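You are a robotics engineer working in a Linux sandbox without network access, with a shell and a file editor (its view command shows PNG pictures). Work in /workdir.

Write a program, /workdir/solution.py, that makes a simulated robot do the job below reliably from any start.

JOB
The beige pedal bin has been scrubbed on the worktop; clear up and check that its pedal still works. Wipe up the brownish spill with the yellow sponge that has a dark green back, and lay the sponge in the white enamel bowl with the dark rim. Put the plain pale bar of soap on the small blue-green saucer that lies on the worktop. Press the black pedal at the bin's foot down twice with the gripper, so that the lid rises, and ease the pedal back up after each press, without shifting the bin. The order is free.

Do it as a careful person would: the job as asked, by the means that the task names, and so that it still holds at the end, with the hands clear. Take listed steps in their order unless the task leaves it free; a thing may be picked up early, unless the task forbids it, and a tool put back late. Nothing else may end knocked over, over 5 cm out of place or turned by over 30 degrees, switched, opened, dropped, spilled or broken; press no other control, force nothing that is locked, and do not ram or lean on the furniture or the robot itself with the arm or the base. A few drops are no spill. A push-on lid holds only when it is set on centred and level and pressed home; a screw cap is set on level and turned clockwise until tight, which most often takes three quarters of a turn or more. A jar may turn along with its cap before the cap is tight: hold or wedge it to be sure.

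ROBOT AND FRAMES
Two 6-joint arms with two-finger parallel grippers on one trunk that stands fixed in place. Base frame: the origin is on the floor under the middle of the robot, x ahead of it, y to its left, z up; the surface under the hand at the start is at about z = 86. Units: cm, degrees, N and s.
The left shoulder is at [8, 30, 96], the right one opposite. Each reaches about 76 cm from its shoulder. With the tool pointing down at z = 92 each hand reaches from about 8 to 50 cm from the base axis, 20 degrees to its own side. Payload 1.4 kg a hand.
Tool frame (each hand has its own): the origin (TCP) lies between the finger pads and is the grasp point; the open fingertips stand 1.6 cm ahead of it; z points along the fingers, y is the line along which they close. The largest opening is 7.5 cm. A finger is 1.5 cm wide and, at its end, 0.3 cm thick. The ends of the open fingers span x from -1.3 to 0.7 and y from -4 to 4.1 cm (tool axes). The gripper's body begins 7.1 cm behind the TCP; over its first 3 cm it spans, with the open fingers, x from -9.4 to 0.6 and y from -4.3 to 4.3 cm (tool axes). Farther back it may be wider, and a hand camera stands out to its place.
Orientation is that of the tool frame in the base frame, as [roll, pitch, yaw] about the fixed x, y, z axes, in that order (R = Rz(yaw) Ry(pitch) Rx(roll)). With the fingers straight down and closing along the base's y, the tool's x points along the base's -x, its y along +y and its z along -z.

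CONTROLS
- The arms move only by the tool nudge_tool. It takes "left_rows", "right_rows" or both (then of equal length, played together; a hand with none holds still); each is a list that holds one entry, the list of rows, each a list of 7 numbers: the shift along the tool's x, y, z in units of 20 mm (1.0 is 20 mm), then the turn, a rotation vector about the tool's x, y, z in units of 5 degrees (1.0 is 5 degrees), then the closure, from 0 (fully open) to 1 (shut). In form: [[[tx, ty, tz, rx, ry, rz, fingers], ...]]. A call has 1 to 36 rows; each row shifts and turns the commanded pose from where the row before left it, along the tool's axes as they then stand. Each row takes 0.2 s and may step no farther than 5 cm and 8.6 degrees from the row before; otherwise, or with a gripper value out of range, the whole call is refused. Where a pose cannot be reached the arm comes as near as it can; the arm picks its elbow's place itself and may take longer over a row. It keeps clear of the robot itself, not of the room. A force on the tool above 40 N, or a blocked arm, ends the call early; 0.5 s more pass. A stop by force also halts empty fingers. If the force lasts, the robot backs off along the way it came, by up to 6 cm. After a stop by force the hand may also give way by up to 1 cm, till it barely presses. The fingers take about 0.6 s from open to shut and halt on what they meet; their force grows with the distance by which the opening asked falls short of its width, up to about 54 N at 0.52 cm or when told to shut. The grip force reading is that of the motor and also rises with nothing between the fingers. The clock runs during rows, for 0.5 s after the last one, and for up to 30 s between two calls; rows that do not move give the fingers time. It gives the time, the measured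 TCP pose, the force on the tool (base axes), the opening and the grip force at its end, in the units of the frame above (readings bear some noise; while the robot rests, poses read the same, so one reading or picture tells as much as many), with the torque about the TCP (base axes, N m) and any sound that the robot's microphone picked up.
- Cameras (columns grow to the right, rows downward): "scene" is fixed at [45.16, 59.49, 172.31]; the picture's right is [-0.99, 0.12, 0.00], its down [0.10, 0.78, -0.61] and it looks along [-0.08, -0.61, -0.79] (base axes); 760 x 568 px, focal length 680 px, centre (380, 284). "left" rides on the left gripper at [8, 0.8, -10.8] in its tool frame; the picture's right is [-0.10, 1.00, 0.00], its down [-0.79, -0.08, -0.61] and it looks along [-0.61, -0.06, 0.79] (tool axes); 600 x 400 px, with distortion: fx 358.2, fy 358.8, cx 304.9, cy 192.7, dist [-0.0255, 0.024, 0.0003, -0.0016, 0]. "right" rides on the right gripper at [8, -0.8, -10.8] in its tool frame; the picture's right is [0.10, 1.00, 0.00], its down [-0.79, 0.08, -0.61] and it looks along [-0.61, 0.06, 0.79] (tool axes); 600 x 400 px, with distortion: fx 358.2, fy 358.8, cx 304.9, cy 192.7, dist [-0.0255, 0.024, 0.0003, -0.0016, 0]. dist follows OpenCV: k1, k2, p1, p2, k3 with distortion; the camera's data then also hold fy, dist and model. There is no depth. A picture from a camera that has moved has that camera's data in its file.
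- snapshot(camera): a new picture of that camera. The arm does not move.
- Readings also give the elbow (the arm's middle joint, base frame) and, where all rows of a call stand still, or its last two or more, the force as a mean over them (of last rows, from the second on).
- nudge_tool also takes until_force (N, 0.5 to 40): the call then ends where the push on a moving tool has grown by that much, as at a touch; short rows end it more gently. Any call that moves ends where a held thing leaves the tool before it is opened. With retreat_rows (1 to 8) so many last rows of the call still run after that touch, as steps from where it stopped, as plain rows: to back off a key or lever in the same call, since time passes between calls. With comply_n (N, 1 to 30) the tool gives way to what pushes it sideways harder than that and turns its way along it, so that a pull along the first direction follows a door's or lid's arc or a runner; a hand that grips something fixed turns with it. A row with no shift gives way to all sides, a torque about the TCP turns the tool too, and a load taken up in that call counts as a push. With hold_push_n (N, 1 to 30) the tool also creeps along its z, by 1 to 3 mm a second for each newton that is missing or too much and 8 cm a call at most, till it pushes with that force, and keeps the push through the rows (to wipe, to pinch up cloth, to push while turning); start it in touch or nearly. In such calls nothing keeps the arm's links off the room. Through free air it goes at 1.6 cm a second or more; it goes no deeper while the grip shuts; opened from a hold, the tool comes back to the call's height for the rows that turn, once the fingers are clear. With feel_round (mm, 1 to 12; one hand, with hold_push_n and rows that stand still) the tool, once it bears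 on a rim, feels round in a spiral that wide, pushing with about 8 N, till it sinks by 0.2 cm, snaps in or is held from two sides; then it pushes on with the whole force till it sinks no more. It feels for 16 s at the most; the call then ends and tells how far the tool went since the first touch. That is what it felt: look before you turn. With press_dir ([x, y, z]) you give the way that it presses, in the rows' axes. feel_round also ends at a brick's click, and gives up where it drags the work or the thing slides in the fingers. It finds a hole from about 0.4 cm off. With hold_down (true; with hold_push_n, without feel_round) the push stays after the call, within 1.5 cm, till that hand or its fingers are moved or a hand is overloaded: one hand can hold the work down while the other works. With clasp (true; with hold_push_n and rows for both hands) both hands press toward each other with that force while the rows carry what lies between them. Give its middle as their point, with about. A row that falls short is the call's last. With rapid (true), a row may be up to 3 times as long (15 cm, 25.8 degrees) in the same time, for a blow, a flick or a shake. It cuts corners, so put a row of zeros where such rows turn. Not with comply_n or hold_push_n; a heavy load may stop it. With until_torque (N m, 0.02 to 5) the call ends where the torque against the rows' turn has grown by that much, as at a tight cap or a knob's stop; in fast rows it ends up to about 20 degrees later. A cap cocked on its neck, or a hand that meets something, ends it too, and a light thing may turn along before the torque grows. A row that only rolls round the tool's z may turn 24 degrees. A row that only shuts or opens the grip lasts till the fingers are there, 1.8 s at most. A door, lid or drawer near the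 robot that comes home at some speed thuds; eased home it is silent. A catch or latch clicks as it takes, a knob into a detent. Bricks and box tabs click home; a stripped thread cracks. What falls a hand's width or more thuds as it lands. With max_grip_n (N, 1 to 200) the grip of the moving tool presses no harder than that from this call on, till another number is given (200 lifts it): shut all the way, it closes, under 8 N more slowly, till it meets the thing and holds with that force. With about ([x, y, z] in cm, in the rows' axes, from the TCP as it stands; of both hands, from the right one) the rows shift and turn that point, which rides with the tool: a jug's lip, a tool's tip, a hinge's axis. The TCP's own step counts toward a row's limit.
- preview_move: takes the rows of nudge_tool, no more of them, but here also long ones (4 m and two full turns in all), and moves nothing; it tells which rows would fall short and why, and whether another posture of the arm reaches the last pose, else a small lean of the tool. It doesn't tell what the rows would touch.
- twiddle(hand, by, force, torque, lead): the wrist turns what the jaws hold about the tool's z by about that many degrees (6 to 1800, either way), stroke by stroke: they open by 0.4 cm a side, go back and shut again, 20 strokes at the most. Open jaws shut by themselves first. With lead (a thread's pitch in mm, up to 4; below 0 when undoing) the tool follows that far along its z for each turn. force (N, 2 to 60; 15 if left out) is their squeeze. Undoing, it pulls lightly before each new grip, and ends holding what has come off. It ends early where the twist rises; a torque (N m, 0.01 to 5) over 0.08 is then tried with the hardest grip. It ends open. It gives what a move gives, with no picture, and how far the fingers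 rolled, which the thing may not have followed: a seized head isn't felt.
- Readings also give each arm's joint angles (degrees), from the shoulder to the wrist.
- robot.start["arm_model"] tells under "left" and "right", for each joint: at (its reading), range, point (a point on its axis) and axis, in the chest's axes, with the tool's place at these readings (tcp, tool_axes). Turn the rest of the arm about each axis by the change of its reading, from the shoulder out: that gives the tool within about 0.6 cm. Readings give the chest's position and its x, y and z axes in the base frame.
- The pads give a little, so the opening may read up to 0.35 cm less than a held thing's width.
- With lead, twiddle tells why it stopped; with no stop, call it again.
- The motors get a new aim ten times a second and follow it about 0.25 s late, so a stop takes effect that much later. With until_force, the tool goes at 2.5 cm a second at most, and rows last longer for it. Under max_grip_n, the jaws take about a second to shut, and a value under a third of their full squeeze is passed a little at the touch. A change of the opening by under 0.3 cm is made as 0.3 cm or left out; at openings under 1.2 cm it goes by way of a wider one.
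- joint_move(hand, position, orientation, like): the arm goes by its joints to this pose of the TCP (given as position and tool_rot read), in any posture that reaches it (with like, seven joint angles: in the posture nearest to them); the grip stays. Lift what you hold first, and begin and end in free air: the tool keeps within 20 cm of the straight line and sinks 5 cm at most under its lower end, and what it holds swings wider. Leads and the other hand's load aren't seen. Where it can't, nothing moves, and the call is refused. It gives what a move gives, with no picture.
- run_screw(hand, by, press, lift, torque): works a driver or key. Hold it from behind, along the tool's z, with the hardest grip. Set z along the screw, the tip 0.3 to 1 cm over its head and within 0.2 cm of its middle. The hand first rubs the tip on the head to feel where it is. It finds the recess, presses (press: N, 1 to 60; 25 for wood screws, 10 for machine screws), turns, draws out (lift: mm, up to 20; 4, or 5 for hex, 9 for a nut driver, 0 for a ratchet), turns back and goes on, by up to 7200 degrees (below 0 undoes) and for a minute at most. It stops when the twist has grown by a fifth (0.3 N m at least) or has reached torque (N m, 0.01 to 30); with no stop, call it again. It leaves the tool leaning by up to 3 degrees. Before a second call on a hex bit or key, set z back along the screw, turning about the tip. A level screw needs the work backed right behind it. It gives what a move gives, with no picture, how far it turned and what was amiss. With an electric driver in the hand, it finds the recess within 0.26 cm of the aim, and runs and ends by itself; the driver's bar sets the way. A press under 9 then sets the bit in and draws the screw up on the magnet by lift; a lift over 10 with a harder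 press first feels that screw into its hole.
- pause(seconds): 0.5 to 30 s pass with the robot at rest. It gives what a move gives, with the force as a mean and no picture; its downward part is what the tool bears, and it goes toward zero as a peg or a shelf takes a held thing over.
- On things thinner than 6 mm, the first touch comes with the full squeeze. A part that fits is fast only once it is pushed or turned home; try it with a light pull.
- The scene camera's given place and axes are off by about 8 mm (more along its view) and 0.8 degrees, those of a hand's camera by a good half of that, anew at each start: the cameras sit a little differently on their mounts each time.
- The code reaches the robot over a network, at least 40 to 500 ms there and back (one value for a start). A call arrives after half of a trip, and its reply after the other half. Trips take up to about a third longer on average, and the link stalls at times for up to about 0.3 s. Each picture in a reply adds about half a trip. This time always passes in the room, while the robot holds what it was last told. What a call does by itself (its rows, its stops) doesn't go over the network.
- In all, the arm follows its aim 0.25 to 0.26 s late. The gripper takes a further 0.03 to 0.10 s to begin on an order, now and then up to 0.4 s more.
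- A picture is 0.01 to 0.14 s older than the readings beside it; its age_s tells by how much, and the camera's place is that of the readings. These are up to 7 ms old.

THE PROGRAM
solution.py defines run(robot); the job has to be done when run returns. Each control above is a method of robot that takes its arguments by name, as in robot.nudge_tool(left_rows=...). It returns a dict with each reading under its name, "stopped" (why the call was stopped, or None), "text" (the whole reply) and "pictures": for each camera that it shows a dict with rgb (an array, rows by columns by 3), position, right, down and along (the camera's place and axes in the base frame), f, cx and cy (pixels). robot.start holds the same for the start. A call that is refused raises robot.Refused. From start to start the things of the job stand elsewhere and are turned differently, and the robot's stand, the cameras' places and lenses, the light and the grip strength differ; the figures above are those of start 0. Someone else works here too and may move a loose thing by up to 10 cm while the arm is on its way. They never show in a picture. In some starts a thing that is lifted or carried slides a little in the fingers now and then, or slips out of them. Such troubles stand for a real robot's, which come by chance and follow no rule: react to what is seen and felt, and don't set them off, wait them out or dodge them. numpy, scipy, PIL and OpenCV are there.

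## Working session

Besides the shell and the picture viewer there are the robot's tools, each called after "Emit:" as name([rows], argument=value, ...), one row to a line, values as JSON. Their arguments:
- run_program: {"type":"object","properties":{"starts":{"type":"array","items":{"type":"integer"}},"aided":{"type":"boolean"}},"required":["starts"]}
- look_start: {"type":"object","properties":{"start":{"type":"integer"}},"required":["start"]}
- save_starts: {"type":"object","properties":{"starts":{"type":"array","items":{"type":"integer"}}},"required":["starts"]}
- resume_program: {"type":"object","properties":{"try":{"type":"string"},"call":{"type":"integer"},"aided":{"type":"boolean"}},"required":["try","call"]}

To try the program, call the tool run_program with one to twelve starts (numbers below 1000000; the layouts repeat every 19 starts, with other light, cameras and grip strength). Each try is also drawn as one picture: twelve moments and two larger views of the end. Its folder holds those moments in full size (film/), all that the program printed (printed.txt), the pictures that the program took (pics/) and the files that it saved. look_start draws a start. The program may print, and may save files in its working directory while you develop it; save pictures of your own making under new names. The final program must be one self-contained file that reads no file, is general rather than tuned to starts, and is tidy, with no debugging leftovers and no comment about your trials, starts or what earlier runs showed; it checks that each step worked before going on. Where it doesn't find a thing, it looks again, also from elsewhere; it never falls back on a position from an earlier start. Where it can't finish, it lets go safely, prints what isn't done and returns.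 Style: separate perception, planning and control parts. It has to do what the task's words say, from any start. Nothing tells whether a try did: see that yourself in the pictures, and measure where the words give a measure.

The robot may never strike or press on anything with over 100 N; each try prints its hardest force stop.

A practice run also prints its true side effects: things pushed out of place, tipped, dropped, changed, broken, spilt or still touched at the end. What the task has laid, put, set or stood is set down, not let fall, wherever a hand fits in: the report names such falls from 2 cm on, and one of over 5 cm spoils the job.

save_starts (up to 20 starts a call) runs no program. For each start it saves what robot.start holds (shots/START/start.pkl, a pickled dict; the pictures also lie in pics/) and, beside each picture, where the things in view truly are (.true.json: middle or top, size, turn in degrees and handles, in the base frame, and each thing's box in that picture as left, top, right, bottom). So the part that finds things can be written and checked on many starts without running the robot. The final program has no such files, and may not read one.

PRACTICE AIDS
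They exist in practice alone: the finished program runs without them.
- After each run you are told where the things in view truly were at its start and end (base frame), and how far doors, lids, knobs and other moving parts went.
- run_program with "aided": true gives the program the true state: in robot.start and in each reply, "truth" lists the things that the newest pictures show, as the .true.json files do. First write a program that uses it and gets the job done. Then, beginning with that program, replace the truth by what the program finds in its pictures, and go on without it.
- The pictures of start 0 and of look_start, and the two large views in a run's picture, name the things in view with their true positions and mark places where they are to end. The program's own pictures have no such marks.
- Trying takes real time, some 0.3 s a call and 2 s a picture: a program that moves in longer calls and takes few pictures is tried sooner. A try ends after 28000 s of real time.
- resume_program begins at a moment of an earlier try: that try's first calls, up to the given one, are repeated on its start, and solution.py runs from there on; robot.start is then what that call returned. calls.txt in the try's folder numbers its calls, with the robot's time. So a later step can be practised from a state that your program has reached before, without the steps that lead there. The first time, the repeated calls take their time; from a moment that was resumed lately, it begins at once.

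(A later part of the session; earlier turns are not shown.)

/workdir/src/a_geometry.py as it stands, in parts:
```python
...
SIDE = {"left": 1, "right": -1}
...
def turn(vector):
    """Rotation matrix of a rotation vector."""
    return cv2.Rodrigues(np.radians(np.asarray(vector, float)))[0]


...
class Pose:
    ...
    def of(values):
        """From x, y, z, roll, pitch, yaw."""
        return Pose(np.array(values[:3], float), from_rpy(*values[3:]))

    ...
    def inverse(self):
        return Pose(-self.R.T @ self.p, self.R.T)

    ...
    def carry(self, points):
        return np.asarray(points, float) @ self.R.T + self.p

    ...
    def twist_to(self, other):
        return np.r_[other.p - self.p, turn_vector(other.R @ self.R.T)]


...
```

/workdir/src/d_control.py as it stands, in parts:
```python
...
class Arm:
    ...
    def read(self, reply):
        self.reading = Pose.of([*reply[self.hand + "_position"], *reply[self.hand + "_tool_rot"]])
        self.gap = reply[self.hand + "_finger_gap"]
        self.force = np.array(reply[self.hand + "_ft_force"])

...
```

View /workdir/runs/029_start22/film.png

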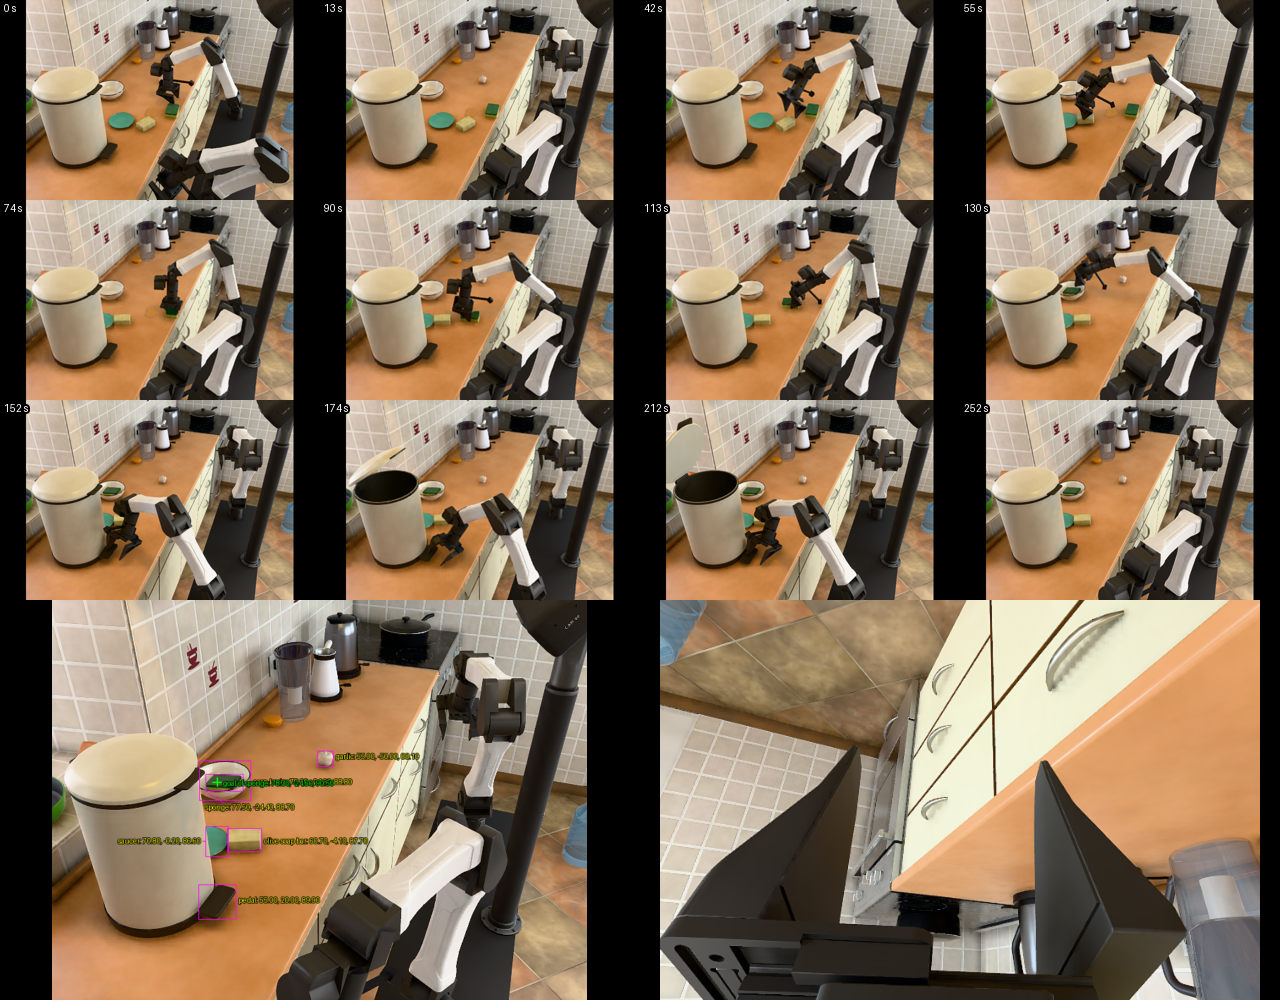

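```bash
cd /workdir; sed 's/, /,/g' runs/029_start22/log.txt | awk '$1+0>=42 && $1+0<=62' | cut -c1-220; python3 - <<'P'
import pickle
rec=pickle.load(open('runs/029_start22/rec.pkl','rb'))
for i,(n,k,r) in enumerate(rec[24:38],24):
    print(i,n,[(t['name'][:5],t['centre'],{k:v for k,v in t.items() if k not in('name','centre','size','box')}) for t in r.get('truth',[]) if t['name'] in('saucer','olive soap bar')])
P
```

```text
 42.0   #21 r n16 [45.0,-6.25,95.48] lag [12.32,32.67,-11.52] [7.6,-22.3,81.9] f [-8.1,-3.6,-2.9] gap 7.51 0.1 
 42.0 #22 look right ['saucer','soap'] saucer[60.9,-4.2,86.0,-2.7] soap[47.0,-5.3,86.0,62.7] | err  pedal[-0.9,0.2] bowl[-0.5,0.2] saucer[-0.4,0.1] sponge[-0.8,-0.3] soap[-0.9,-0.2]
 42.0 step_to right [46.1,-7.1,92.8]b63t40
 43.9   #23 r n4 [46.86,-5.77,93.59] lag [1.65,0.15,-1.79] [0.9,-1.3,0.6] f [2.7,0.3,1.5] gap 7.51 0.1 
 43.9 step_to right [46.4,-6.6,91.6]b63t40
 44.9   #24 r n2 [47.45,-5.58,92.65] lag [0.3,0.23,-0.62] [0.2,-0.5,-0.2] f [1.4,0.6,3.1] gap 7.51 0.0 
 44.9 #25 look right ['saucer','soap'] saucer[60.9,-4.2,86.0,-2.9] soap[47.1,-5.3,86.0,62.5] | err  pedal[-0.9,0.2] bowl[-0.5,0.2] saucer[-0.4,0.1] sponge[-0.8,-0.3] soap[-0.8,-0.2]
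 44.9 line_up -> True
 44.9 pick right Grasp(hold=Hold(thing='soap',hand='right',tilt=40,offset=0),bearing=63.064615427448516,lean=0)
 44.9 step_to right [46.7,-5.9,89.9]b62t40
 46.5   #26 r n3 [47.77,-5.28,90.41] lag [0.31,0.43,-1.43] [-0.4,0.0,-0.5] f [1.0,-1.2,2.0] gap 7.51 0.1 
 46.5 step_to right [47.1,-5.3,88.4]b62t40
 47.7   #27 r n3 [47.91,-4.53,88.87] lag [0.28,0.69,-0.81] [0.5,-0.6,0.1] f [-1.6,-1.0,2.5] gap 7.51 0.1 
 49.5   #28 r n3 [47.93,-4.49,88.88] lag [0.15,-0.07,0.65] [0.5,-0.7,0.1] f [-3.3,-2.4,1.0] gap 5.48 30.8 
 49.5 rise right 3.2
 51.3   #29 r n6 [46.56,-5.27,91.19] lag [-1.22,-0.85,2.96] [-0.1,0.5,-0.1] f [0.8,-0.3,-0.8] gap 5.43 29.0 
 51.3 take_for -> (right Hold(thing='soap',hand='right',tilt=40,offset=0))
 51.3 #30 look scene ['bowl','pedal','saucer','sponge'] bowl[78.1,-24.7,86.0,0.2] pedal[54.1,20.0,86.0,0.9] saucer[60.5,-4.4,86.0,-3.5] sponge[37.8,-20.8,86.0,98.9] | err  pedal[-0.9,-0.0] bowl[-0.9,0.0] saucer[-0.8,-0.1
 51.3 travel right [59.2,-5.0,92.5]b25t40
 54.5   #31 r n11 [59.18,-4.42,92.16] lag [12.29,0.7,0.04] [-0.6,2.7,-37.1] f [-10.5,-4.7,-3.4] gap 5.43 31.0 
 54.5 #32 look scene ['bowl','pedal','sponge'] bowl[78.1,-24.7,86.0,0.1] pedal[54.0,20.0,86.0,1.0] sponge[37.8,-20.8,86.0,98.9] | err  pedal[-1.0,-0.0] bowl[-0.9,0.0] saucer[-8.8,-3.4] sponge[-0.9,-0.3] soap[-12.1,-0.7]
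 54.5 lower right [60.5,-4.4,89.3]b25t40 [59.2,-5.0,92.5]b25t40
 54.5 step_to right [59.9,-4.6,90.7]b25t40
 56.1   #33 r n3 [60.43,-4.03,91.24] lag [0.47,0.15,-1.63] [-0.2,0.5,-0.1] f [-6.9,-3.0,-2.3] gap 5.43 30.9 
 57.0   #34 r n1 [60.68,-3.9,91.35] lag [-0.76,-0.28,-0.41] [-0.9,1.6,0.2] f [4.5,2.7,1.4] gap 5.43 30.9 
 57.0 let_go right
 58.4   #35 r n3 [61.1,-3.69,91.37] lag [-0.34,-0.07,0.11] [-0.3,0.5,0.3] f [0.9,0.6,0.1] gap 7.51 0.0 
 58.4 rise right 7.0
 61.0   #36 r n10 [58.24,-4.99,97.22] lag [-3.2,-1.37,5.96] [-0.7,1.6,0.3] f [0.4,0.2,-1.9] gap 7.51 0.1 
 61.0 lay -> right
 61.0 #37 look right ['soap'] soap[60.6,-4.3,87.7,24.7] | err  pedal[-1.0,-0.1] bowl[-1.0,-0.1] saucer[-10.4,-4.3] sponge[-1.0,-0.4] soap[-0.1,-0.2]
 61.0 wipe_spill
 61.0 find sponge
 61.0 wipe .
 61.0 take_for sponge . (0 1.0)
 61.0 line_up right Grasp(hold=Hold(thing='sponge',hand='right',tilt=10,offset=0),bearing=98.85148956436197,lean=0)
 61.0 travel right [37.6,-20.9,95.4]b-261t10
24 nudge_tool [('olive', [47.9, -5.1, 87.7], {'yaw': -118.0, 'tilt': 0, 'foot_top_z': [86.0, 89.5]}), ('sauce', [61.3, -4.3, 86.6], {'yaw': 86.0, 'tilt': 0, 'foot_top_z': [86.0, 87.2]})]
25 snapshot [('olive', [47.9, -5.1, 87.7], {'yaw': -118.0, 'tilt': 0, 'foot_top_z': [86.0, 89.5]}), ('sauce', [61.3, -4.3, 86.6], {'yaw': 86.0, 'tilt': 0, 'foot_top_z': [86.0, 87.2]})]
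26 nudge_tool [('olive', [47.9, -5.1, 87.7], {'yaw': -118.0, 'tilt': 0, 'foot_top_z': [86.0, 89.5]}), ('sauce', [61.3, -4.3, 86.6], {'yaw': 86.0, 'tilt': 0, 'foot_top_z': [86.0, 87.2]})]
27 nudge_tool [('olive', [47.9, -5.1, 87.7], {'yaw': -118.0, 'tilt': 0, 'foot_top_z': [86.0, 89.5]}), ('sauce', [61.3, -4.3, 86.6], {'yaw': 86.0, 'tilt': 0, 'foot_top_z': [86.0, 87.2]})]
28 nudge_tool [('olive', [48.0, -5.1, 87.8], {'yaw': -118.0, 'tilt': 0, 'foot_top_z': [86.0, 89.5]}), ('sauce', [61.3, -4.3, 86.6], {'yaw': 86.0, 'tilt': 0, 'foot_top_z': [86.0, 87.2]})]
29 nudge_tool [('olive', [46.5, -5.8, 87.8], {'yaw': -118.0, 'tilt': 0, 'foot_top_z': [86.0, 89.5]}), ('sauce', [61.3, -4.3, 86.6], {'yaw': 86.0, 'tilt': 0, 'foot_top_z': [86.0, 87.2]})]
30 snapshot [('olive', [46.5, -5.8, 87.8], {'yaw': -118.0, 'tilt': 0, 'foot_top_z': [86.0, 89.5]}), ('sauce', [61.3, -4.3, 86.6], {'yaw': 86.0, 'tilt': 0, 'foot_top_z': [86.0, 87.2]})]
31 nudge_tool [('olive', [59.0, -4.7, 88.8], {'yaw': -155.0, 'tilt': 1, 'foot_top_z': [86.9, 90.6]}), ('sauce', [69.3, -1.0, 86.6], {'yaw': 101.0, 'tilt': 0, 'foot_top_z': [86.0, 87.2]})]
32 snapshot [('olive', [59.0, -4.7, 88.8], {'yaw': -155.0, 'tilt': 1, 'foot_top_z': [86.9, 90.6]}), ('sauce', [69.3, -1.0, 86.6], {'yaw': 101.0, 'tilt': 0, 'foot_top_z': [86.0, 87.2]})]
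33 nudge_tool [('olive', [60.3, -4.2, 87.8], {'yaw': -155.0, 'tilt': 1, 'foot_top_z': [86.0, 89.6]}), ('sauce', [70.5, -0.4, 86.6], {'yaw': 103.0, 'tilt': 0, 'foot_top_z': [86.0, 87.2]})]
34 nudge_tool [('olive', [60.6, -4.1, 87.9], {'yaw': -155.0, 'tilt': 1, 'foot_top_z': [86.0, 89.8]}), ('sauce', [70.8, -0.2, 86.6], {'yaw': 103.0, 'tilt': 0, 'foot_top_z': [86.0, 87.2]})]
35 nudge_tool [('olive', [60.7, -4.1, 87.7], {'yaw': -155.0, 'tilt': 0, 'foot_top_z': [86.0, 89.5]}), ('sauce', [70.8, -0.2, 86.6], {'yaw': 103.0, 'tilt': 0, 'foot_top_z': [86.0, 87.2]})]
36 nudge_tool [('olive', [60.7, -4.1, 87.7], {'yaw': -155.0, 'tilt': 0, 'foot_top_z': [86.0, 89.5]}), ('sauce', [70.8, -0.2, 86.6], {'yaw': 103.0, 'tilt': 0, 'foot_top_z': [86.0, 87.2]})]
37 snapshot [('olive', [60.7, -4.1, 87.7], {'yaw': -155.0, 'tilt': 0, 'foot_top_z': [86.0, 89.5]}), ('sauce', [70.8, -0.2, 86.6], {'yaw': 103.0, 'tilt': 0, 'foot_top_z': [86.0, 87.2]})]
```

```bash
cd /workdir; cat > tmp/slide.py <<'P'
import sys,glob,pickle,numpy as np
exec(open('/workdir/src/a_geometry.py').read())
for d in sorted(glob.glob('runs/02[3-9]_start*'))if len(sys.argv)<2 else sorted(glob.glob(sys.argv[1])):
    try: rec=pickle.load(open(d+'/rec.pkl','rb'))
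    except Exception: continue
    cur=None; out=[]
    for i,(n,k,r) in enumerate(rec):
        if n!='nudge_tool': continue
        h='left' if 'left_rows' in k else 'right'; clo=k[h+'_rows'][0][-1][6]
        T={t['name']:t for t in r.get('truth',[])}
        tool=Pose.of([*r[h+'_position'],*r[h+'_tool_rot']])
        if clo>0.9:
            if cur is None:
                c=[(np.linalg.norm(np.array(T[x]['centre'])-tool.p),x) for x in('sponge','olive soap bar') if x in T]
                if not c: continue
                cur=[min(c)[1],None,[]]
            if cur[0] in T:
                rel=tool.inverse.carry(T[cur[0]]['centre'])
                if cur[1] is None: cur[1]=rel; cur.append(i); cur.append(tool.R)
                dd=cur[4]@(rel-cur[1])
                cur[2].append('%.1f/%.1f/%d'%(np.hypot(*dd[:2]),dd[2],T[cur[0]].get('tilt',-1)))
        elif cur:
            print(d[5:],cur[0][:6],'#',cur[3],' '.join(cur[2][1:14])); cur=None
P
python3 tmp/slide.py
```

```text
028_start2 olive  # 28 0.2/-0.1/2 0.4/0.1/3 0.4/0.1/4 0.5/0.0/4 0.4/-0.0/4 0.5/0.1/5 0.5/0.1/6
028_start2 sponge # 48 0.1/-0.4/-1 0.2/-0.4/-1 0.1/-0.4/-1 0.1/-0.3/-1 0.1/-0.3/-1 0.2/-0.3/-1 0.1/-0.1/-1 0.3/-0.1/-1 0.2/-0.1/-1 0.5/-0.1/-1 0.5/0.0/-1 0.5/0.0/-1
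028_start2 sponge # 72 0.2/-0.2/-1 0.4/-0.2/-1 0.4/-0.2/-1 0.4/-0.3/-1 0.4/-0.3/-1 0.4/-0.2/-1 0.4/-0.2/-1 0.4/-0.2/-1
028_start3 olive  # 28 0.1/-0.1/3 0.4/-0.1/1 0.3/-0.1/1 0.4/-0.1/1 0.3/-0.2/1 0.3/-0.2/0 0.3/-0.2/0
028_start3 sponge # 48 0.0/-0.3/-1 0.5/-0.3/-1 0.6/-0.3/-1 0.5/-0.2/-1 0.5/-0.2/-1 0.5/-0.2/-1 0.5/-0.0/-1 0.5/0.1/-1 0.5/0.3/-1 1.1/0.3/-1 1.0/0.3/-1 0.5/0.3/-1 0.7/0.4/-1
028_start3 sponge # 76 0.1/-0.4/-1 0.3/-0.6/-1 0.4/-0.6/-1 0.5/-0.6/-1 0.4/-0.6/-1 0.4/-0.6/-1 0.3/-0.5/-1 0.3/-0.6/-1
028_start4 olive  # 30 0.1/-0.1/2 0.2/-0.2/5 0.4/-0.3/7 0.3/-0.3/7 0.4/-0.2/7 0.4/-0.3/8 0.4/-0.3/8
028_start4 sponge # 50 0.1/-0.1/-1 0.2/-0.1/-1 0.0/-0.2/-1 0.0/-0.1/-1 0.1/-0.1/-1 0.0/-0.2/-1 0.1/-0.2/-1 0.1/-0.1/-1 0.1/0.1/-1 0.1/0.2/-1
028_start4 sponge # 73 0.1/-0.3/-1 0.2/-0.3/-1 0.2/-0.2/-1 0.3/-0.2/-1 0.3/-0.3/-1 0.2/-0.2/-1 0.3/-0.3/-1 0.2/-0.2/-1 0.3/-0.0/-1 0.3/0.1/-1
028_start4 sponge # 96 0.0/-0.2/-1 0.2/-0.3/-1 0.1/-0.2/-1 0.1/-0.2/-1 0.2/-0.2/-1 0.1/-0.2/-1 0.2/-0.2/-1 0.2/-0.2/-1 0.2/0.0/-1
028_start6 olive  # 31 0.1/-0.0/2 0.1/-0.6/1 0.3/-0.8/2 0.2/-0.7/2 0.2/-0.7/3
028_start6 sponge # 51 0.0/-0.1/-1 0.2/-0.1/-1 0.2/-0.1/-1 0.2/-0.0/-1 0.2/-0.1/-1 0.1/-0.0/-1 0.2/0.0/-1 0.1/0.1/-1 0.1/0.1/-1
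028_start6 sponge # 71 0.1/-0.3/-1 0.4/-0.2/-1 0.4/-0.2/-1 0.4/-0.2/-1 0.4/-0.2/-1 0.4/-0.2/-1 0.4/-0.1/-1 0.4/0.0/-1 0.5/0.1/-1 0.4/-0.0/-1 0.5/-0.1/-1 0.4/0.0/-1 0.4/-0.0/-1
028_start6 sponge # 97 0.2/-0.5/-1 0.9/-0.3/-1 0.8/-0.2/-1 0.9/-0.2/-1 0.9/-0.1/-1 0.9/-0.1/-1 0.8/-0.1/-1 0.8/-0.0/-1
029_start1 olive  # 29 0.2/-0.2/3 0.1/-0.2/1 0.0/-0.3/1 0.0/-0.3/0 0.0/-0.2/0 0.0/-0.3/0 0.1/-0.3/0 0.1/-0.3/1
029_start1 sponge # 51 0.0/-0.1/-1 0.0/-0.1/-1 0.1/-0.1/-1 0.1/-0.1/-1 0.0/-0.0/-1 0.1/-0.1/-1 0.1/0.0/-1 0.1/0.2/-1 0.1/-0.0/-1 0.1/-0.1/-1 0.4/0.2/-1 0.5/0.2/-1 0.5/0.2/-1
029_start1 sponge # 77 0.1/-0.1/-1 0.1/0.0/-1 0.1/-0.1/-1 0.1/0.0/-1 0.1/0.0/-1
029_start10 sponge # 159 0.2/-0.1/-1 0.8/0.5/-1 0.5/0.4/-1 0.5/0.4/-1 0.6/0.4/-1 0.6/0.4/-1 0.6/0.5/-1 0.5/0.6/-1 0.9/0.7/-1 0.4/0.7/-1 0.4/0.5/-1 0.8/0.6/-1 0.7/0.6/-1
029_start10 sponge # 189 0.1/-0.3/-1 0.3/-0.1/-1 0.3/-0.2/-1 0.3/-0.2/-1 0.3/-0.2/-1 0.3/-0.1/-1 0.3/-0.1/-1 0.5/0.1/-1 0.4/0.2/-1 0.1/-0.1/-1 0.1/-0.1/-1 0.1/-0.1/-1
029_start10 sponge # 217 0.2/-0.2/-1 1.0/-1.4/-1 1.1/-1.3/-1 1.1/-1.4/-1 1.1/-1.3/-1 1.1/-1.3/-1
029_start11 olive  # 28 0.1/-0.2/2 0.4/0.5/6 0.4/0.6/7 0.4/0.6/8 0.3/0.5/8
029_start11 sponge # 46 0.1/-0.1/-1 0.5/-0.1/-1 0.5/-0.0/-1 0.6/-0.0/-1 0.5/0.0/-1 0.5/0.0/-1 0.6/0.1/-1 0.3/0.3/-1 0.4/0.3/-1 0.5/0.2/-1 0.4/0.3/-1 0.4/0.3/-1
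029_start11 sponge # 91 0.2/-0.0/-1 0.2/0.0/-1 0.2/-0.1/-1 0.3/0.0/-1 0.2/0.1/-1 0.3/0.1/-1
029_start12 olive  # 29 0.2/-0.0/2 0.5/-0.4/2 0.4/-0.4/3 0.4/-0.5/3
029_start12 sponge # 47 0.1/-0.1/-1 0.1/-0.2/-1 0.1/-0.1/-1 0.1/-0.2/-1 0.1/-0.2/-1 0.0/-0.1/-1 0.2/0.0/-1 0.2/0.2/-1 0.5/0.0/-1 0.5/0.0/-1 0.3/0.2/-1 0.3/0.3/-1 0.3/0.2/-1
029_start12 sponge # 73 0.0/-0.1/-1 0.5/0.0/-1 0.4/0.1/-1 0.4/0.0/-1 0.3/-0.0/-1 0.4/0.2/-1 0.4/0.1/-1 0.4/0.2/-1 0.4/0.3/-1 0.4/0.4/-1 0.4/0.6/-1 0.2/0.1/-1 0.1/0.0/-1
029_start12 sponge # 107 0.2/-0.2/-1 0.5/-0.1/-1 0.5/0.0/-1 0.4/-0.1/-1 0.5/-0.1/-1 0.4/-0.1/-1 0.4/-0.0/-1 0.4/0.0/-1 0.4/0.1/-1 0.4/0.1/-1
029_start13 olive  # 29 0.1/-0.1/3 5.0/-4.4/0
029_start13 olive  # 43 0.1/-0.1/2 0.5/-0.2/2 0.5/-0.1/1 0.5/-0.2/1 0.5/-0.2/1 0.5/-0.2/1 0.5/-0.1/0 0.5/-0.1/0
029_start13 sponge # 65 0.1/-0.1/-1 0.4/-0.3/-1 0.3/-0.2/-1 0.3/-0.2/-1 0.4/-0.2/-1 0.4/-0.1/-1 0.3/-0.0/-1 0.3/0.1/-1 0.4/-0.1/-1 0.5/-0.1/-1 1.4/-0.4/-1 0.2/-0.4/-1 0.1/-0.4/-1
029_start13 sponge # 108 0.1/-0.1/-1 0.4/-0.2/-1 0.4/-0.2/-1 0.3/-0.2/-1 0.3/-0.3/-1 0.4/-0.2/-1 0.3/0.0/-1 0.3/0.2/-1 0.4/-0.1/-1 0.4/-0.1/-1 1.4/-0.4/-1 0.2/-0.2/-1 0.1/-0.1/-1
029_start13 sponge # 154 0.0/-0.1/-1 0.3/-0.3/-1 0.3/-0.3/-1 0.3/-0.2/-1 0.2/-0.2/-1 0.3/-0.2/-1 0.3/0.0/-1 0.4/0.1/-1 0.4/-0.3/-1 0.3/-0.2/-1 0.7/0.1/-1 0.7/0.2/-1 0.7/0.1/-1
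029_start13 sponge # 180 0.2/-0.1/-1 0.3/0.0/-1 0.6/-0.0/-1 0.6/-0.0/-1 0.7/0.0/-1
029_start15 olive  # 29 0.1/-0.2/3 0.1/-0.3/2 0.1/-0.3/3 0.1/-0.3/4
029_start15 sponge # 47 0.1/-0.1/-1 0.1/-0.2/-1 0.1/-0.2/-1 0.1/-0.2/-1 0.1/-0.2/-1 0.1/-0.2/-1 0.1/-0.1/-1 0.2/0.1/-1 0.2/0.3/-1 0.2/-0.1/-1 0.2/-0.1/-1 0.5/0.2/-1 0.5/0.2/-1
029_start15 sponge # 76 0.0/-0.1/-1 0.2/-0.2/-1 0.1/-0.2/-1 0.1/-0.1/-1 0.1/-0.1/-1 0.1/-0.1/-1 0.2/0.0/-1 0.1/-0.2/-1 0.2/-0.2/-1 0.4/-0.0/-1 0.4/0.1/-1 0.4/0.1/-1
029_start15 sponge # 101 0.1/-0.1/-1 0.1/-0.0/-1 0.0/-0.1/-1 0.1/-0.0/-1 0.1/-0.1/-1 0.1/-0.0/-1
029_start22 olive  # 28 0.1/-2.3/0 0.4/-2.3/1 0.4/-2.4/1 0.4/-2.4/1
029_start22 sponge # 45 0.1/-0.0/-1 0.5/-0.1/-1 0.5/0.0/-1 0.5/-0.1/-1 0.5/-0.1/-1 0.5/-0.1/-1 0.5/0.1/-1 0.4/0.2/-1 1.1/0.2/-1 0.9/0.3/-1 0.6/0.2/-1 0.6/0.1/-1 0.7/0.1/-1
029_start22 sponge # 71 0.2/-0.1/-1 0.5/-0.3/-1 0.5/-0.3/-1 0.5/-0.2/-1 0.5/-0.3/-1 0.5/-0.2/-1
029_start23 olive  # 31 0.0/-0.1/2 0.4/-0.3/5 0.4/-0.3/6 0.4/-0.4/6
029_start23 sponge # 49 0.1/-0.0/-1 0.3/-0.1/-1 0.3/-0.1/-1 0.3/-0.1/-1 0.3/-0.1/-1 0.3/-0.1/-1 0.3/-0.0/-1 0.3/0.1/-1 0.3/0.3/-1 0.7/0.2/-1 0.6/0.2/-1 0.3/0.2/-1 0.2/-0.2/-1
029_start23 sponge # 96 0.2/-0.1/-1 0.3/-0.1/-1 0.3/-0.2/-1 0.4/-0.1/-1 0.4/-0.1/-1 0.4/-0.1/-1 0.3/-0.1/-1 0.3/0.0/-1 0.7/0.1/-1 0.2/0.0/-1 0.2/0.0/-1
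029_start23 sponge # 121 0.2/-0.1/-1 0.3/-0.1/-1 0.4/-0.1/-1 0.4/-0.1/-1 0.4/-0.1/-1 0.4/-0.1/-1 0.3/-0.1/-1 0.3/0.2/-1 0.7/0.2/-1 0.1/-0.1/-1 0.1/-0.0/-1 0.1/0.0/-1 0.1/0.0/-1
029_start23 sponge # 162 0.1/-0.1/-1 0.3/-0.1/-1 0.4/-0.1/-1 0.3/-0.1/-1 0.4/-0.1/-1 0.4/-0.1/-1 0.4/-0.0/-1 0.4/0.2/-1 0.8/0.2/-1 0.1/0.0/-1 0.2/0.0/-1 0.1/0.1/-1 0.2/0.0/-1
029_start5 olive  # 32 0.2/-0.2/2 0.1/-0.1/2 0.2/-0.2/1 0.1/-0.1/1 0.2/-0.1/1 0.2/-0.1/0
029_start5 sponge # 52 0.2/-0.0/-1 0.3/-0.0/-1 0.3/-0.1/-1 0.3/-0.1/-1 0.3/0.0/-1 0.3/-0.0/-1 0.3/0.1/-1 0.3/0.2/-1 0.3/0.4/-1 0.2/0.2/-1 0.3/0.2/-1 0.4/0.3/-1 0.4/0.4/-1
029_start5 sponge # 80 0.2/-0.1/-1 0.2/-0.2/-1 0.3/-0.2/-1 0.3/-0.1/-1
029_start7 olive  # 29 0.0/-0.1/2 0.3/-0.1/2 0.3/-0.2/3 0.2/-0.1/4
029_start7 sponge # 47 0.1/-0.1/-1 0.3/-0.2/-1 0.2/-0.2/-1 0.2/-0.2/-1 0.2/-0.2/-1 0.2/-0.2/-1 0.2/-0.1/-1 0.2/0.1/-1 0.8/0.0/-1 0.7/0.1/-1 0.2/0.2/-1 0.2/0.2/-1 0.2/0.2/-1
029_start8 olive  # 28 0.0/-0.2/2 0.4/-0.3/2 0.3/-0.2/3 0.3/-0.4/4 0.3/-0.3/5
029_start8 sponge # 46 0.1/-0.1/-1 0.2/-0.1/-1 0.2/-0.0/-1 0.2/-0.1/-1 0.2/-0.1/-1 0.2/-0.0/-1 0.2/-0.0/-1 0.2/0.2/-1 0.8/0.2/-1 0.7/0.3/-1 0.2/0.3/-1 0.3/0.2/-1 0.3/0.2/-1
029_start8 sponge # 72 0.1/-0.1/-1 0.3/-0.2/-1 0.3/-0.3/-1 0.3/-0.3/-1
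029_start9 olive  # 29 0.0/-0.2/2 0.3/0.1/2 0.3/0.0/2 0.3/0.1/2 0.3/-0.0/1 0.3/0.0/1 0.4/0.0/1
029_start9 sponge # 50 0.1/-0.1/-1 0.6/-0.2/-1 0.6/-0.2/-1 0.7/-0.3/-1 0.6/-0.3/-1 0.7/-0.2/-1 0.7/-0.2/-1 0.6/0.0/-1 0.6/0.2/-1 1.6/0.1/-1 1.5/0.1/-1 0.3/0.1/-1 0.3/0.1/-1
029_start9 sponge # 79 0.1/-0.2/-1 0.5/-0.2/-1 0.5/-0.2/-1 0.5/-0.3/-1 0.4/-0.2/-1 0.6/-0.1/-1 0.4/0.1/-1 0.5/0.1/-1 0.5/0.3/-1 0.4/0.3/-1
```

```bash
cd /workdir; sed 's/, /,/g' runs/029_start23/log.txt | awk '$1+0>=84 && $1+0<=135' | sed 's/| err.*//' | cut -c1-200 | head -70
```

```text
 84.6   #48 r n2 [42.92,-28.46,88.43] lag [0.39,0.35,-0.88] [0.2,-1.0,-0.0] f [-0.2,-0.8,0.9] gap 7.5 0.0 
 86.9   #49 r n3 [42.9,-28.48,88.26] lag [0.13,-0.1,0.33] [0.3,-0.6,-0.1] f [-1.1,-0.2,0.2] gap 5.59 4.1 
 86.9 rise right 3.2
 88.5   #50 r n5 [42.28,-28.52,90.8] lag [-0.49,-0.14,2.87] [0.3,0.5,-0.1] f [-4.5,0.3,-3.8] gap 5.59 3.6 
 88.5 take_for -> (right Hold(thing='sponge',hand='right',tilt=20,offset=0))
 88.5 travel right [50.0,-15.9,91.5]b12t20
 91.0   #51 r n9 [49.95,-15.23,91.66] lag [7.4,13.24,0.22] [0.9,2.0,-48.2] f [-7.1,-3.1,-1.9] gap 5.59 3.8 
 91.0 lower right [50.8,-15.8,88.3]b12t20 [50.0,-15.9,91.5]b12t20
 91.0 step_to right [50.4,-15.8,89.7]b12t20
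 92.3   #52 r n3 [50.5,-14.91,90.2] lag [0.5,0.14,-1.29] [0.4,-0.5,0.0] f [-0.1,0.7,2.0] gap 5.59 3.4 
 93.2   #53 r n1 [50.51,-14.8,89.67] lag [0.05,-0.03,0.15] [0.6,-0.3,0.1] f [-0.2,0.8,2.1] gap 5.59 3.5 
 94.0   #54 r n1 [50.48,-14.83,89.16] lag [0.02,-0.06,0.14] [0.6,-0.4,0.1] f [0.6,-0.3,2.5] gap 5.59 3.4 
 94.9   #55 r n1 [50.52,-14.8,88.69] lag [0.06,-0.03,0.17] [0.6,-0.3,0.1] f [-0.8,-0.5,0.9] gap 5.59 3.4 
 95.8   #56 r n1 [50.58,-14.75,88.3] lag [0.12,0.02,0.28] [0.6,-0.4,0.1] f [-2.1,-1.7,2.1] gap 5.59 3.5 
 96.6   #57 r n1 [50.61,-14.74,88.14] lag [0.15,0.03,0.62] [0.7,-0.7,0.1] f [5.0,-0.3,5.6] gap 5.61 3.5 
 97.5   #58 r n1 [50.68,-14.73,87.99] lag [0.22,0.04,0.97] [0.7,-0.8,0.1] f [1.9,-0.5,5.8] gap 5.61 3.6 
102.3   #59 r n21 [48.0,0.31,88.07] lag [-2.46,15.08,1.55] [0.4,-2.6,-0.7] f [-5.0,-6.1,2.4] gap 5.59 3.9 
103.4   #60 r n2 [48.46,0.68,88.06] lag [1.56,-0.47,1.63] [-0.7,-1.6,-0.5] f [-8.5,-6.6,3.4] gap 5.59 3.5 
108.2   #61 r n21 [52.68,-11.57,88.07] lag [4.39,-13.05,1.64] [5.2,-2.8,2.1] f [2.7,4.0,2.7] gap 4.83 5.0 
108.2 TROUBLE the right arm didn't get where it was sent
108.2 recover
108.2 set_down right [42.5,-29.5,88.4]b61t20
108.2 travel right [42.1,-30.2,91.6]b61t20
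111.5   #62 r n13 [44.06,-29.29,91.08] lag [-5.92,-14.97,5.16] [-0.0,-10.9,47.1] f [7.0,0.9,0.3] gap 4.83 6.1 
111.5 lower right [42.5,-29.5,88.4]b61t20 [42.1,-30.2,91.6]b61t20
111.5 step_to right [42.3,-29.8,89.8]b61t20
112.8   #63 r n3 [42.93,-29.04,90.14] lag [0.39,0.18,-1.37] [0.1,-1.1,-0.2] f [-4.8,0.2,-0.6] gap 4.83 5.1 
113.6   #64 r n1 [42.89,-29.04,89.78] lag [1.7,-0.26,-0.36] [0.4,-5.4,-1.0] f [-0.3,-0.5,1.5] gap 4.83 6.1 
114.6   #65 r n1 [42.85,-28.99,89.16] lag [1.66,-0.21,-0.48] [0.4,-5.1,-0.9] f [-4.5,-0.6,0.3] gap 4.83 5.3 
115.5   #66 r n1 [42.97,-28.99,88.66] lag [1.78,-0.21,-0.48] [0.3,-5.2,-0.9] f [0.2,-0.8,1.9] gap 4.83 6.0 
116.3   #67 r n1 [42.98,-29.02,88.31] lag [1.79,-0.24,-0.33] [0.3,-5.2,-0.9] f [0.5,-0.8,2.9] gap 4.83 5.9 
117.2   #68 r n1 [43.07,-28.99,88.12] lag [1.88,-0.21,-0.02] [0.4,-5.4,-1.0] f [-0.1,-0.1,4.3] gap 4.83 6.5 
118.0   #69 r n1 [43.14,-29.0,87.92] lag [1.95,-0.22,0.28] [0.4,-5.4,-1.0] f [-1.6,-0.2,5.1] gap 4.83 6.8 
118.0 let_go right
119.5   #70 r n3 [43.18,-29.01,87.79] lag [1.99,-0.23,0.65] [0.3,-5.5,-1.0] f [-0.9,-0.5,5.3] gap 7.5 0.1 
119.5 rise right 7.0
122.2   #71 r n10 [43.27,-29.24,93.8] lag [2.08,-0.46,6.66] [0.5,-9.4,-1.7] f [-0.1,0.7,-2.3] gap 7.5 0.2 
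122.2 #72 look right ['bowl','sponge'] bowl[66.1,-12.0,86.0,0.8] sponge[42.3,-29.8,86.0,60.6] 
122.2 sponge_hangs_on => False
122.2 wipe_spill
122.2 find sponge
122.2 #73 look scene ['bowl','pedal'] bowl[66.1,-12.0,86.0,0.8] pedal[55.7,29.2,86.0,-1.0] 
122.2 survey
122.2 travel right [14.6,-53.5,102.0]b-70t25
128.7   #74 r n24 [15.73,-53.58,99.14] lag [-26.64,-24.56,4.38] [8.5,-6.7,-130.5] f [0.8,1.5,-2.3] gap 7.5 0.1 
128.7 #75 look scene ['bowl','pedal','sponge'] bowl[66.0,-12.0,86.0,0.8] pedal[55.7,29.2,86.0,-1.0] sponge[42.3,-29.7,85.9,60.2] 
128.7 travel left [25.1,10.9,107.0]b-45t18
134.2   #76 l n21 [25.14,11.49,106.72] lag [10.97,-41.78,4.98] [-2.3,7.8,-114.9] f [-1.8,1.0,-2.8] gap 7.48 0.2 
134.2 #77 look left ['bowl','saucer','sponge'] bowl[66.1,-12.0,86.0,0.8] saucer[67.3,6.2,86.1,-0.1] sponge[42.2,-29.8,86.1,60.3] 
134.2 travel left [32.1,23.0,107.0]b-15t18
```

```bash
cd /workdir; cat > tmp/lagv.py <<'P'
# true lag (reading - integrated command) after each call
import sys,pickle,numpy as np
exec(open('/workdir/src/a_geometry.py').read())
rec=pickle.load(open('runs/'+sys.argv[1]+'/rec.pkl','rb')); a,b=int(sys.argv[2]),int(sys.argv[3])
rd=lambda r,h:Pose.of([*r[h+'_position'],*r[h+'_tool_rot']])
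aim={h:rd(rec[0][2],h) for h in SIDE}; R=lambda x,n=1:np.round(x,n).tolist()
for i,(n,k,r) in enumerate(rec):
    if n!='nudge_tool': continue
    h='left' if 'left_rows' in k else 'right'
    for row in k[h+'_rows'][0]: aim[h]=aim[h]@Pose(np.array(row[:3])*2,turn(np.array(row[3:6])*5))
    T={t['name']:t for t in r.get('truth',[])}
    if a<=i<=b:
        l=aim[h].twist_to(rd(r,h))
        print(i,r['time'],h[0],R(rd(r,h).p),'lag',R(l[:3]),R(l[3:]),'f',r[h+'_ft_force'],'gap',r[h+'_finger_gap'],[(x[:4],T[x]['centre'],T[x].get('yaw')) for x in sys.argv[4:] if x in T],r['stopped'] or '')
P
python3 tmp/lagv.py 029_start23 56 64 sponge 'corn basin'; echo; grep -n TROUBLE runs/029_start13/log.txt runs/029_start15/log.txt runs/029_start12/log.txt; python3 tmp/lagv.py 029_start13 72 80 sponge 'corn basin'; python3 tmp/lagv.py 029_start15 54 62 sponge 'corn basin'
```

```text
56 95.8 r [50.6, -14.8, 88.3] lag [0.1, 0.0, 0.8] [0.6, -0.4, 0.1] f [-2.1, -1.7, 2.1] gap 5.59 [('spon', [50.2, -15.0, 87.6], None), ('corn', [65.9, -11.1, 88.8], 83.0)] 
57 96.6 r [50.6, -14.7, 88.1] lag [0.2, 0.0, 1.1] [0.7, -0.7, 0.1] f [5.0, -0.3, 5.6] gap 5.61 [('spon', [50.3, -15.0, 87.6], None), ('corn', [65.9, -11.1, 88.8], 83.0)] 
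58 97.5 r [50.7, -14.7, 88.0] lag [0.2, 0.0, 1.5] [0.7, -0.8, 0.1] f [1.9, -0.5, 5.8] gap 5.61 [('spon', [50.3, -15.0, 87.6], None), ('corn', [65.9, -11.1, 88.8], 83.0)] 
59 102.3 r [48.0, 0.3, 88.1] lag [1.1, -0.8, 1.6] [0.1, -3.0, -0.7] f [-5.0, -6.1, 2.4] gap 5.59 [('spon', [47.9, -0.3, 87.6], None), ('corn', [65.9, -11.1, 88.8], 83.0)] 
60 103.4 r [48.5, 0.7, 88.1] lag [0.2, -0.8, 1.6] [-0.7, -1.6, -0.5] f [-8.5, -6.6, 3.4] gap 5.59 [('spon', [48.3, 0.1, 87.6], None), ('corn', [65.9, -11.1, 88.8], 83.0)] 
61 108.2 r [52.7, -11.6, 88.1] lag [0.6, 3.0, 1.6] [5.2, -2.3, 2.1] f [2.7, 4.0, 2.7] gap 4.83 [('spon', [52.2, -11.3, 87.6], None), ('corn', [65.9, -11.1, 88.8], 83.0)] 
62 111.5 r [44.1, -29.3, 91.1] lag [0.0, 0.1, -0.2] [-0.1, 0.4, -0.1] f [7.0, 0.9, 0.3] gap 4.83 [('spon', [43.7, -29.5, 90.2], None), ('corn', [65.9, -11.1, 88.8], 83.0)] 
63 112.8 r [42.9, -29.0, 90.1] lag [0.1, -0.1, 0.4] [0.0, -0.7, -0.2] f [-4.8, 0.2, -0.6] gap 4.83 [('spon', [42.6, -29.5, 89.4], None), ('corn', [65.9, -11.1, 88.8], 83.0)] 
64 113.6 r [42.9, -29.0, 89.8] lag [0.0, -0.1, 0.5] [0.1, -0.4, -0.3] f [-0.3, -0.5, 1.5] gap 4.83 [('spon', [42.5, -29.5, 89.0], None), ('corn', [65.9, -11.1, 88.8], 83.0)] 

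runs/029_start13/log.txt:63: 58.0 TROUBLE the left arm was stopped: stopped in row 8 (left hand): the held thing left the tool; the commanded pose is now the measured one
runs/029_start13/log.txt:149:126.8 TROUBLE the right arm didn't get where it was sent
runs/029_start13/log.txt:154:133.4 TROUBLE the right arm didn't get where it was sent
runs/029_start13/log.txt:226:200.7 TROUBLE the right arm didn't get where it was sent
runs/029_start15/log.txt:114:102.4 TROUBLE the right arm didn't get where it was sent
runs/029_start15/log.txt:119:106.0 TROUBLE the right arm didn't get where it was sent
runs/029_start12/log.txt:169:136.7 TROUBLE the sponge met nothing to rest on
72 115.1 r [42.8, -6.0, 88.0] lag [0.2, 0.2, 1.1] [1.0, -0.5, -0.6] f [-1.7, -2.1, 2.9] gap 5.62 [('spon', [42.7, -5.8, 87.6], None), ('corn', [72.7, -16.1, 88.8], -133.0)] 
73 115.9 r [42.9, -6.0, 87.9] lag [0.3, 0.2, 1.5] [1.1, -0.6, -0.6] f [0.7, 1.0, 5.3] gap 5.62 [('spon', [42.7, -5.8, 87.6], None), ('corn', [72.7, -16.1, 88.8], -133.0)] 
74 120.7 r [32.0, 5.8, 87.6] lag [0.9, -0.1, 1.4] [0.5, -2.1, -0.5] f [0.5, -0.7, 2.6] gap 4.56 [('spon', [31.9, 6.1, 87.1], None), ('corn', [72.7, -16.1, 88.8], -133.0)] 
75 121.9 r [32.3, 6.1, 87.6] lag [0.2, -0.8, 1.4] [-0.9, -0.8, -0.6] f [-6.8, -10.9, 1.2] gap 4.56 [('spon', [32.0, 6.4, 87.1], None), ('corn', [72.7, -16.1, 88.8], -133.0)] 
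76 126.8 r [34.5, 3.0, 87.8] lag [-9.2, 8.1, 1.6] [14.5, 16.7, 5.2] f [-21.3, 11.0, -0.1] gap 3.02 [('spon', [33.3, 4.0, 87.6], None), ('corn', [72.7, -16.1, 88.8], -133.0)] 
77 133.4 r [41.1, -34.8, 92.8] lag [-0.1, 0.2, -0.4] [0.5, 1.0, 0.4] f [-0.4, 0.7, -1.7] gap 3.27 [('spon', [40.8, -34.8, 92.1], None), ('corn', [72.7, -16.1, 88.8], -133.0)] 
78 134.3 r [41.4, -34.8, 92.6] lag [0.2, 0.2, -0.1] [0.5, 0.3, 0.4] f [8.6, 0.3, 1.0] gap 3.38 [('spon', [41.1, -34.9, 91.9], None), ('corn', [72.7, -16.1, 88.8], -133.0)] 
79 135.1 r [41.3, -34.9, 92.2] lag [0.2, 0.2, -0.0] [0.5, 0.3, 0.4] f [3.2, -1.6, 1.2] gap 3.38 [('spon', [41.1, -34.9, 91.6], None), ('corn', [72.7, -16.1, 88.8], -133.0)] 
80 135.9 r [41.2, -34.8, 91.7] lag [0.1, 0.2, -0.1] [0.6, 0.3, 0.4] f [4.1, 0.5, 0.8] gap 3.38 [('spon', [41.0, -34.9, 91.0], None), ('corn', [72.7, -16.1, 88.8], -133.0)] 
54 90.2 r [48.8, -8.7, 87.9] lag [0.3, -0.2, 0.9] [0.3, -0.7, -0.5] f [1.1, -1.2, 2.7] gap 5.61 [('spon', [48.4, -8.9, 87.6], None), ('corn', [67.5, -19.6, 88.8], 165.0)] 
55 90.9 r [48.9, -8.7, 87.8] lag [0.3, -0.2, 1.2] [0.3, -0.9, -0.5] f [2.3, 0.5, 4.7] gap 5.61 [('spon', [48.4, -8.9, 87.6], None), ('corn', [67.5, -19.6, 88.8], 165.0)] 
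56 91.7 r [48.9, -8.7, 87.6] lag [0.3, -0.1, 1.5] [0.5, -1.2, -0.5] f [-0.5, 1.2, 5.6] gap 5.61 [('spon', [48.4, -8.8, 87.6], None), ('corn', [67.5, -19.6, 88.8], 165.0)] 
57 96.1 r [41.8, 2.8, 87.9] lag [1.6, -0.7, 2.0] [-0.4, -3.8, -0.7] f [-2.9, -5.8, 3.8] gap 4.52 [('spon', [41.5, 2.6, 87.6], None), ('corn', [67.5, -19.6, 88.8], 165.0)] 
58 97.1 r [41.9, 3.1, 87.9] lag [0.4, -1.4, 2.0] [-2.0, -1.7, -0.5] f [-1.5, -2.6, 6.3] gap 4.49 [('spon', [41.5, 2.8, 87.6], None), ('corn', [67.5, -19.6, 88.8], 165.0)] 
59 101.4 r [50.2, -6.0, 87.7] lag [-0.1, 1.7, 1.7] [3.4, -1.3, 0.6] f [-1.3, 0.9, 3.7] gap 4.52 [('spon', [49.6, -5.7, 87.6], None), ('corn', [67.5, -19.6, 88.8], 165.0)] 
60 102.4 r [50.1, -6.1, 87.6] lag [1.1, 2.5, 1.7] [4.5, -3.4, 0.9] f [7.4, 6.1, 5.7] gap 4.52 [('spon', [49.5, -5.8, 87.6], None), ('corn', [67.5, -19.6, 88.8], 165.0)] 
61 106.0 r [49.4, -23.6, 91.4] lag [0.1, 0.1, -0.5] [-0.2, 0.3, 0.4] f [0.0, 0.0, -0.8] gap 4.52 [('spon', [49.2, -23.4, 91.2], None), ('corn', [67.5, -19.6, 88.8], 165.0)] 
62 106.8 r [49.2, -23.7, 91.1] lag [-0.1, 0.0, -0.3] [-0.3, 0.7, 0.3] f [3.5, 0.5, 1.4] gap 4.52 [('spon', [49.0, -23.5, 90.8], None), ('corn', [67.5, -19.6, 88.8], 165.0)] 
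```

```bash
cd /workdir; cat > tmp/moved.py <<'P'
import sys,glob,pickle,numpy as np
for d in sorted(glob.glob(sys.argv[1])):
    try: rec=pickle.load(open(d+'/rec.pkl','rb'))
    except Exception: continue
    last={}; out=[]
    for i,(n,k,r) in enumerate(rec):
        if 'left_position' not in r and 'right_position' not in r: continue
        for t in r.get('truth',[]):
            if 'centre' not in t or 'lid' in t['name'] or 'drawer' in t['name']: continue
            c=np.array(t['centre']); 
            if t['name'] in last:
                j,p=last[t['name']]
                near=min(np.linalg.norm(np.array(r[h+'_position'])-c) for h in('left','right') if h+'_position' in r)
                if np.linalg.norm((c-p)[:2])>1.0 and (near>5 or t['name'] not in('sponge','olive soap bar')): out.append(f"{t['name'][:6]}#{j}-{i} {p.tolist()}->{c.tolist()} near{near:.0f}")
            last[t['name']]=(i,c)
    print(d[5:],len(rec),out[:4])
P
python3 tmp/moved.py 'runs/0[12]*' | grep -v '\[\]$' | cut -c1-330;  python3 tmp/moved.py 'runs/0[12]*' | wc -l; sed 's/, /,/g' runs/029_start12/log.txt | awk '$1+0>=120 && $1+0<=150' | sed 's/| err.*//' | cut -c1-170 | head -40
```

```text
010_start17 191 ['pedal #109-110 [70.1, 30.0, 103.2]->[71.0, 30.5, 103.9] near20', 'pedal #112-113 [71.2, 30.6, 104.1]->[72.3, 30.5, 104.7] near21', 'pedal#114-115 [55.8, 29.1, 92.8]->[56.8, 29.3, 91.8] near4']
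028_start3 152 ['corn b#88-89 [79.0, -24.7, 88.8]->[78.0, -24.6, 88.8] near10']
028_start4 147 ['sponge#118-121 [42.8, -18.9, 104.6]->[44.8, -44.9, 87.6] near34']
029_start13 248 ['olive #30-32 [40.5, 4.0, 89.5]->[47.5, 6.2, 87.7] near7']
029_start22 145 ['saucer#29-31 [61.3, -4.3, 86.6]->[69.3, -1.0, 86.6] near12', 'saucer#31-33 [69.3, -1.0, 86.6]->[70.5, -0.4, 86.6] near12']
029_start23 426 ['sponge#178-179 [33.6, -38.9, 93.7]->[17.8, -26.4, 3.8] near93']
029_start5 146 ['olive #21-22 [48.7, 3.6, 87.7]->[51.5, 10.1, 87.7] near9']
39
122.2   #73 r n3 [50.23,-6.27,88.51] lag [-0.05,-0.07,0.28] [0.0,0.2,0.2] f [-2.0,-1.5,0.9] gap 5.48 3.8 
122.2 rise right 3.2
123.8   #74 r n5 [48.96,-6.92,90.58] lag [-1.32,-0.72,2.35] [-0.5,1.1,0.1] f [0.5,-1.1,-2.3] gap 5.48 3.7 
123.8 take_for -> (right Hold(thing='sponge',hand='right',tilt=35,offset=0))
123.8 #75 look scene ['bowl','pedal','saucer'] bowl[64.9,-21.1,86.0,4.7] pedal[48.8,35.5,86.0,1.0] saucer[67.0,9.0,86.0,1.5] 
123.8 travel right [62.5,-21.5,95.7]b9t35
128.2   #76 r n17 [62.96,-21.67,94.99] lag [13.83,-14.8,3.26] [-0.2,1.4,-27.9] f [14.8,3.9,3.6] gap 5.48 4.1 
128.2 #77 look scene ['bowl','pedal','saucer'] bowl[64.8,-21.1,86.0,4.8] pedal[48.8,35.5,86.0,1.0] saucer[67.0,9.0,86.0,1.1] 
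128.2 lower right [64.9,-21.1,89.6]b9t35 [62.5,-21.4,95.7]b9t35
128.2 step_to right [64.4,-21.2,91.0]b9t35
130.3   #78 r n6 [64.91,-21.68,92.17] lag [1.83,0.26,-3.58] [0.1,-1.1,-0.0] f [-0.4,1.3,1.5] gap 5.48 3.8 
131.1   #79 r n1 [64.88,-21.67,91.29] lag [-0.16,0.28,-0.52] [0.0,0.5,0.5] f [0.8,1.5,0.6] gap 5.48 4.2 
131.9   #80 r n1 [64.77,-21.75,90.32] lag [-0.27,0.2,-0.99] [-0.0,0.9,0.5] f [5.7,1.4,1.2] gap 5.48 4.0 
132.7   #81 r n1 [64.89,-21.7,89.86] lag [-0.15,0.25,-0.95] [0.0,0.6,0.5] f [5.7,1.1,0.6] gap 5.48 3.9 
133.5   #82 r n1 [65.03,-21.69,89.47] lag [-0.01,0.26,-0.84] [0.1,0.2,0.5] f [9.0,1.1,1.1] gap 5.48 3.7 
134.3   #83 r n1 [65.11,-21.71,89.24] lag [0.07,0.24,-0.57] [0.1,-0.0,0.4] f [5.1,0.6,2.1] gap 5.48 4.0 
135.1   #84 r n1 [65.29,-21.7,88.91] lag [0.25,0.25,-0.4] [0.2,-0.5,0.4] f [5.9,0.7,2.5] gap 5.48 4.1 
135.9   #85 r n1 [65.41,-21.72,88.78] lag [0.37,0.23,-0.03] [0.2,-0.9,0.4] f [8.4,1.0,4.3] gap 5.48 4.3 
136.7   #86 r n1 [65.49,-21.71,88.66] lag [0.45,0.24,0.35] [0.3,-1.3,0.4] f [12.2,1.9,4.4] gap 5.48 4.5 
136.7 TROUBLE the sponge met nothing to rest on
136.7 recover
136.7 set_down right [49.4,-6.2,88.3]b37t35
136.7 travel right [48.4,-7.0,91.5]b37t35
141.1   #87 r n19 [49.31,-7.24,91.86] lag [-15.73,14.71,4.05] [-0.7,0.9,28.4] f [0.7,0.8,1.0] gap 5.48 4.3 
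141.1 lower right [49.4,-6.2,88.3]b37t35 [48.4,-7.0,91.5]b37t35
141.1 step_to right [49.0,-6.5,89.7]b37t35
142.3   #88 r n3 [49.72,-6.75,90.11] lag [0.53,0.42,-1.53] [0.3,-0.1,0.2] f [3.4,1.2,2.4] gap 5.48 4.2 
143.1   #89 r n1 [49.69,-6.7,89.57] lag [0.05,-0.03,-0.04] [0.2,-0.2,-0.4] f [-0.6,0.3,2.2] gap 5.48 3.7 
143.9   #90 r n1 [49.77,-6.7,89.02] lag [0.13,-0.03,-0.09] [0.2,-0.2,-0.4] f [0.3,-0.2,1.8] gap 5.48 3.9 
144.7   #91 r n1 [49.73,-6.63,88.59] lag [0.09,0.04,-0.02] [0.2,-0.2,-0.3] f [-1.7,-0.6,1.6] gap 5.48 3.8 
145.5   #92 r n1 [49.79,-6.58,88.44] lag [0.15,0.09,0.33] [0.3,-0.5,-0.2] f [0.6,0.7,3.8] gap 5.48 4.1 
146.3   #93 r n1 [49.9,-6.53,88.28] lag [0.26,0.14,0.67] [0.6,-1.0,-0.3] f [-2.0,-1.2,4.1] gap 5.48 4.1 
146.3 let_go right
147.7   #94 r n3 [49.77,-6.56,87.93] lag [0.13,0.11,0.82] [0.3,-0.6,-0.2] f [-0.3,-0.3,2.5] gap 7.48 0.1 
147.7 rise right 7.0
```

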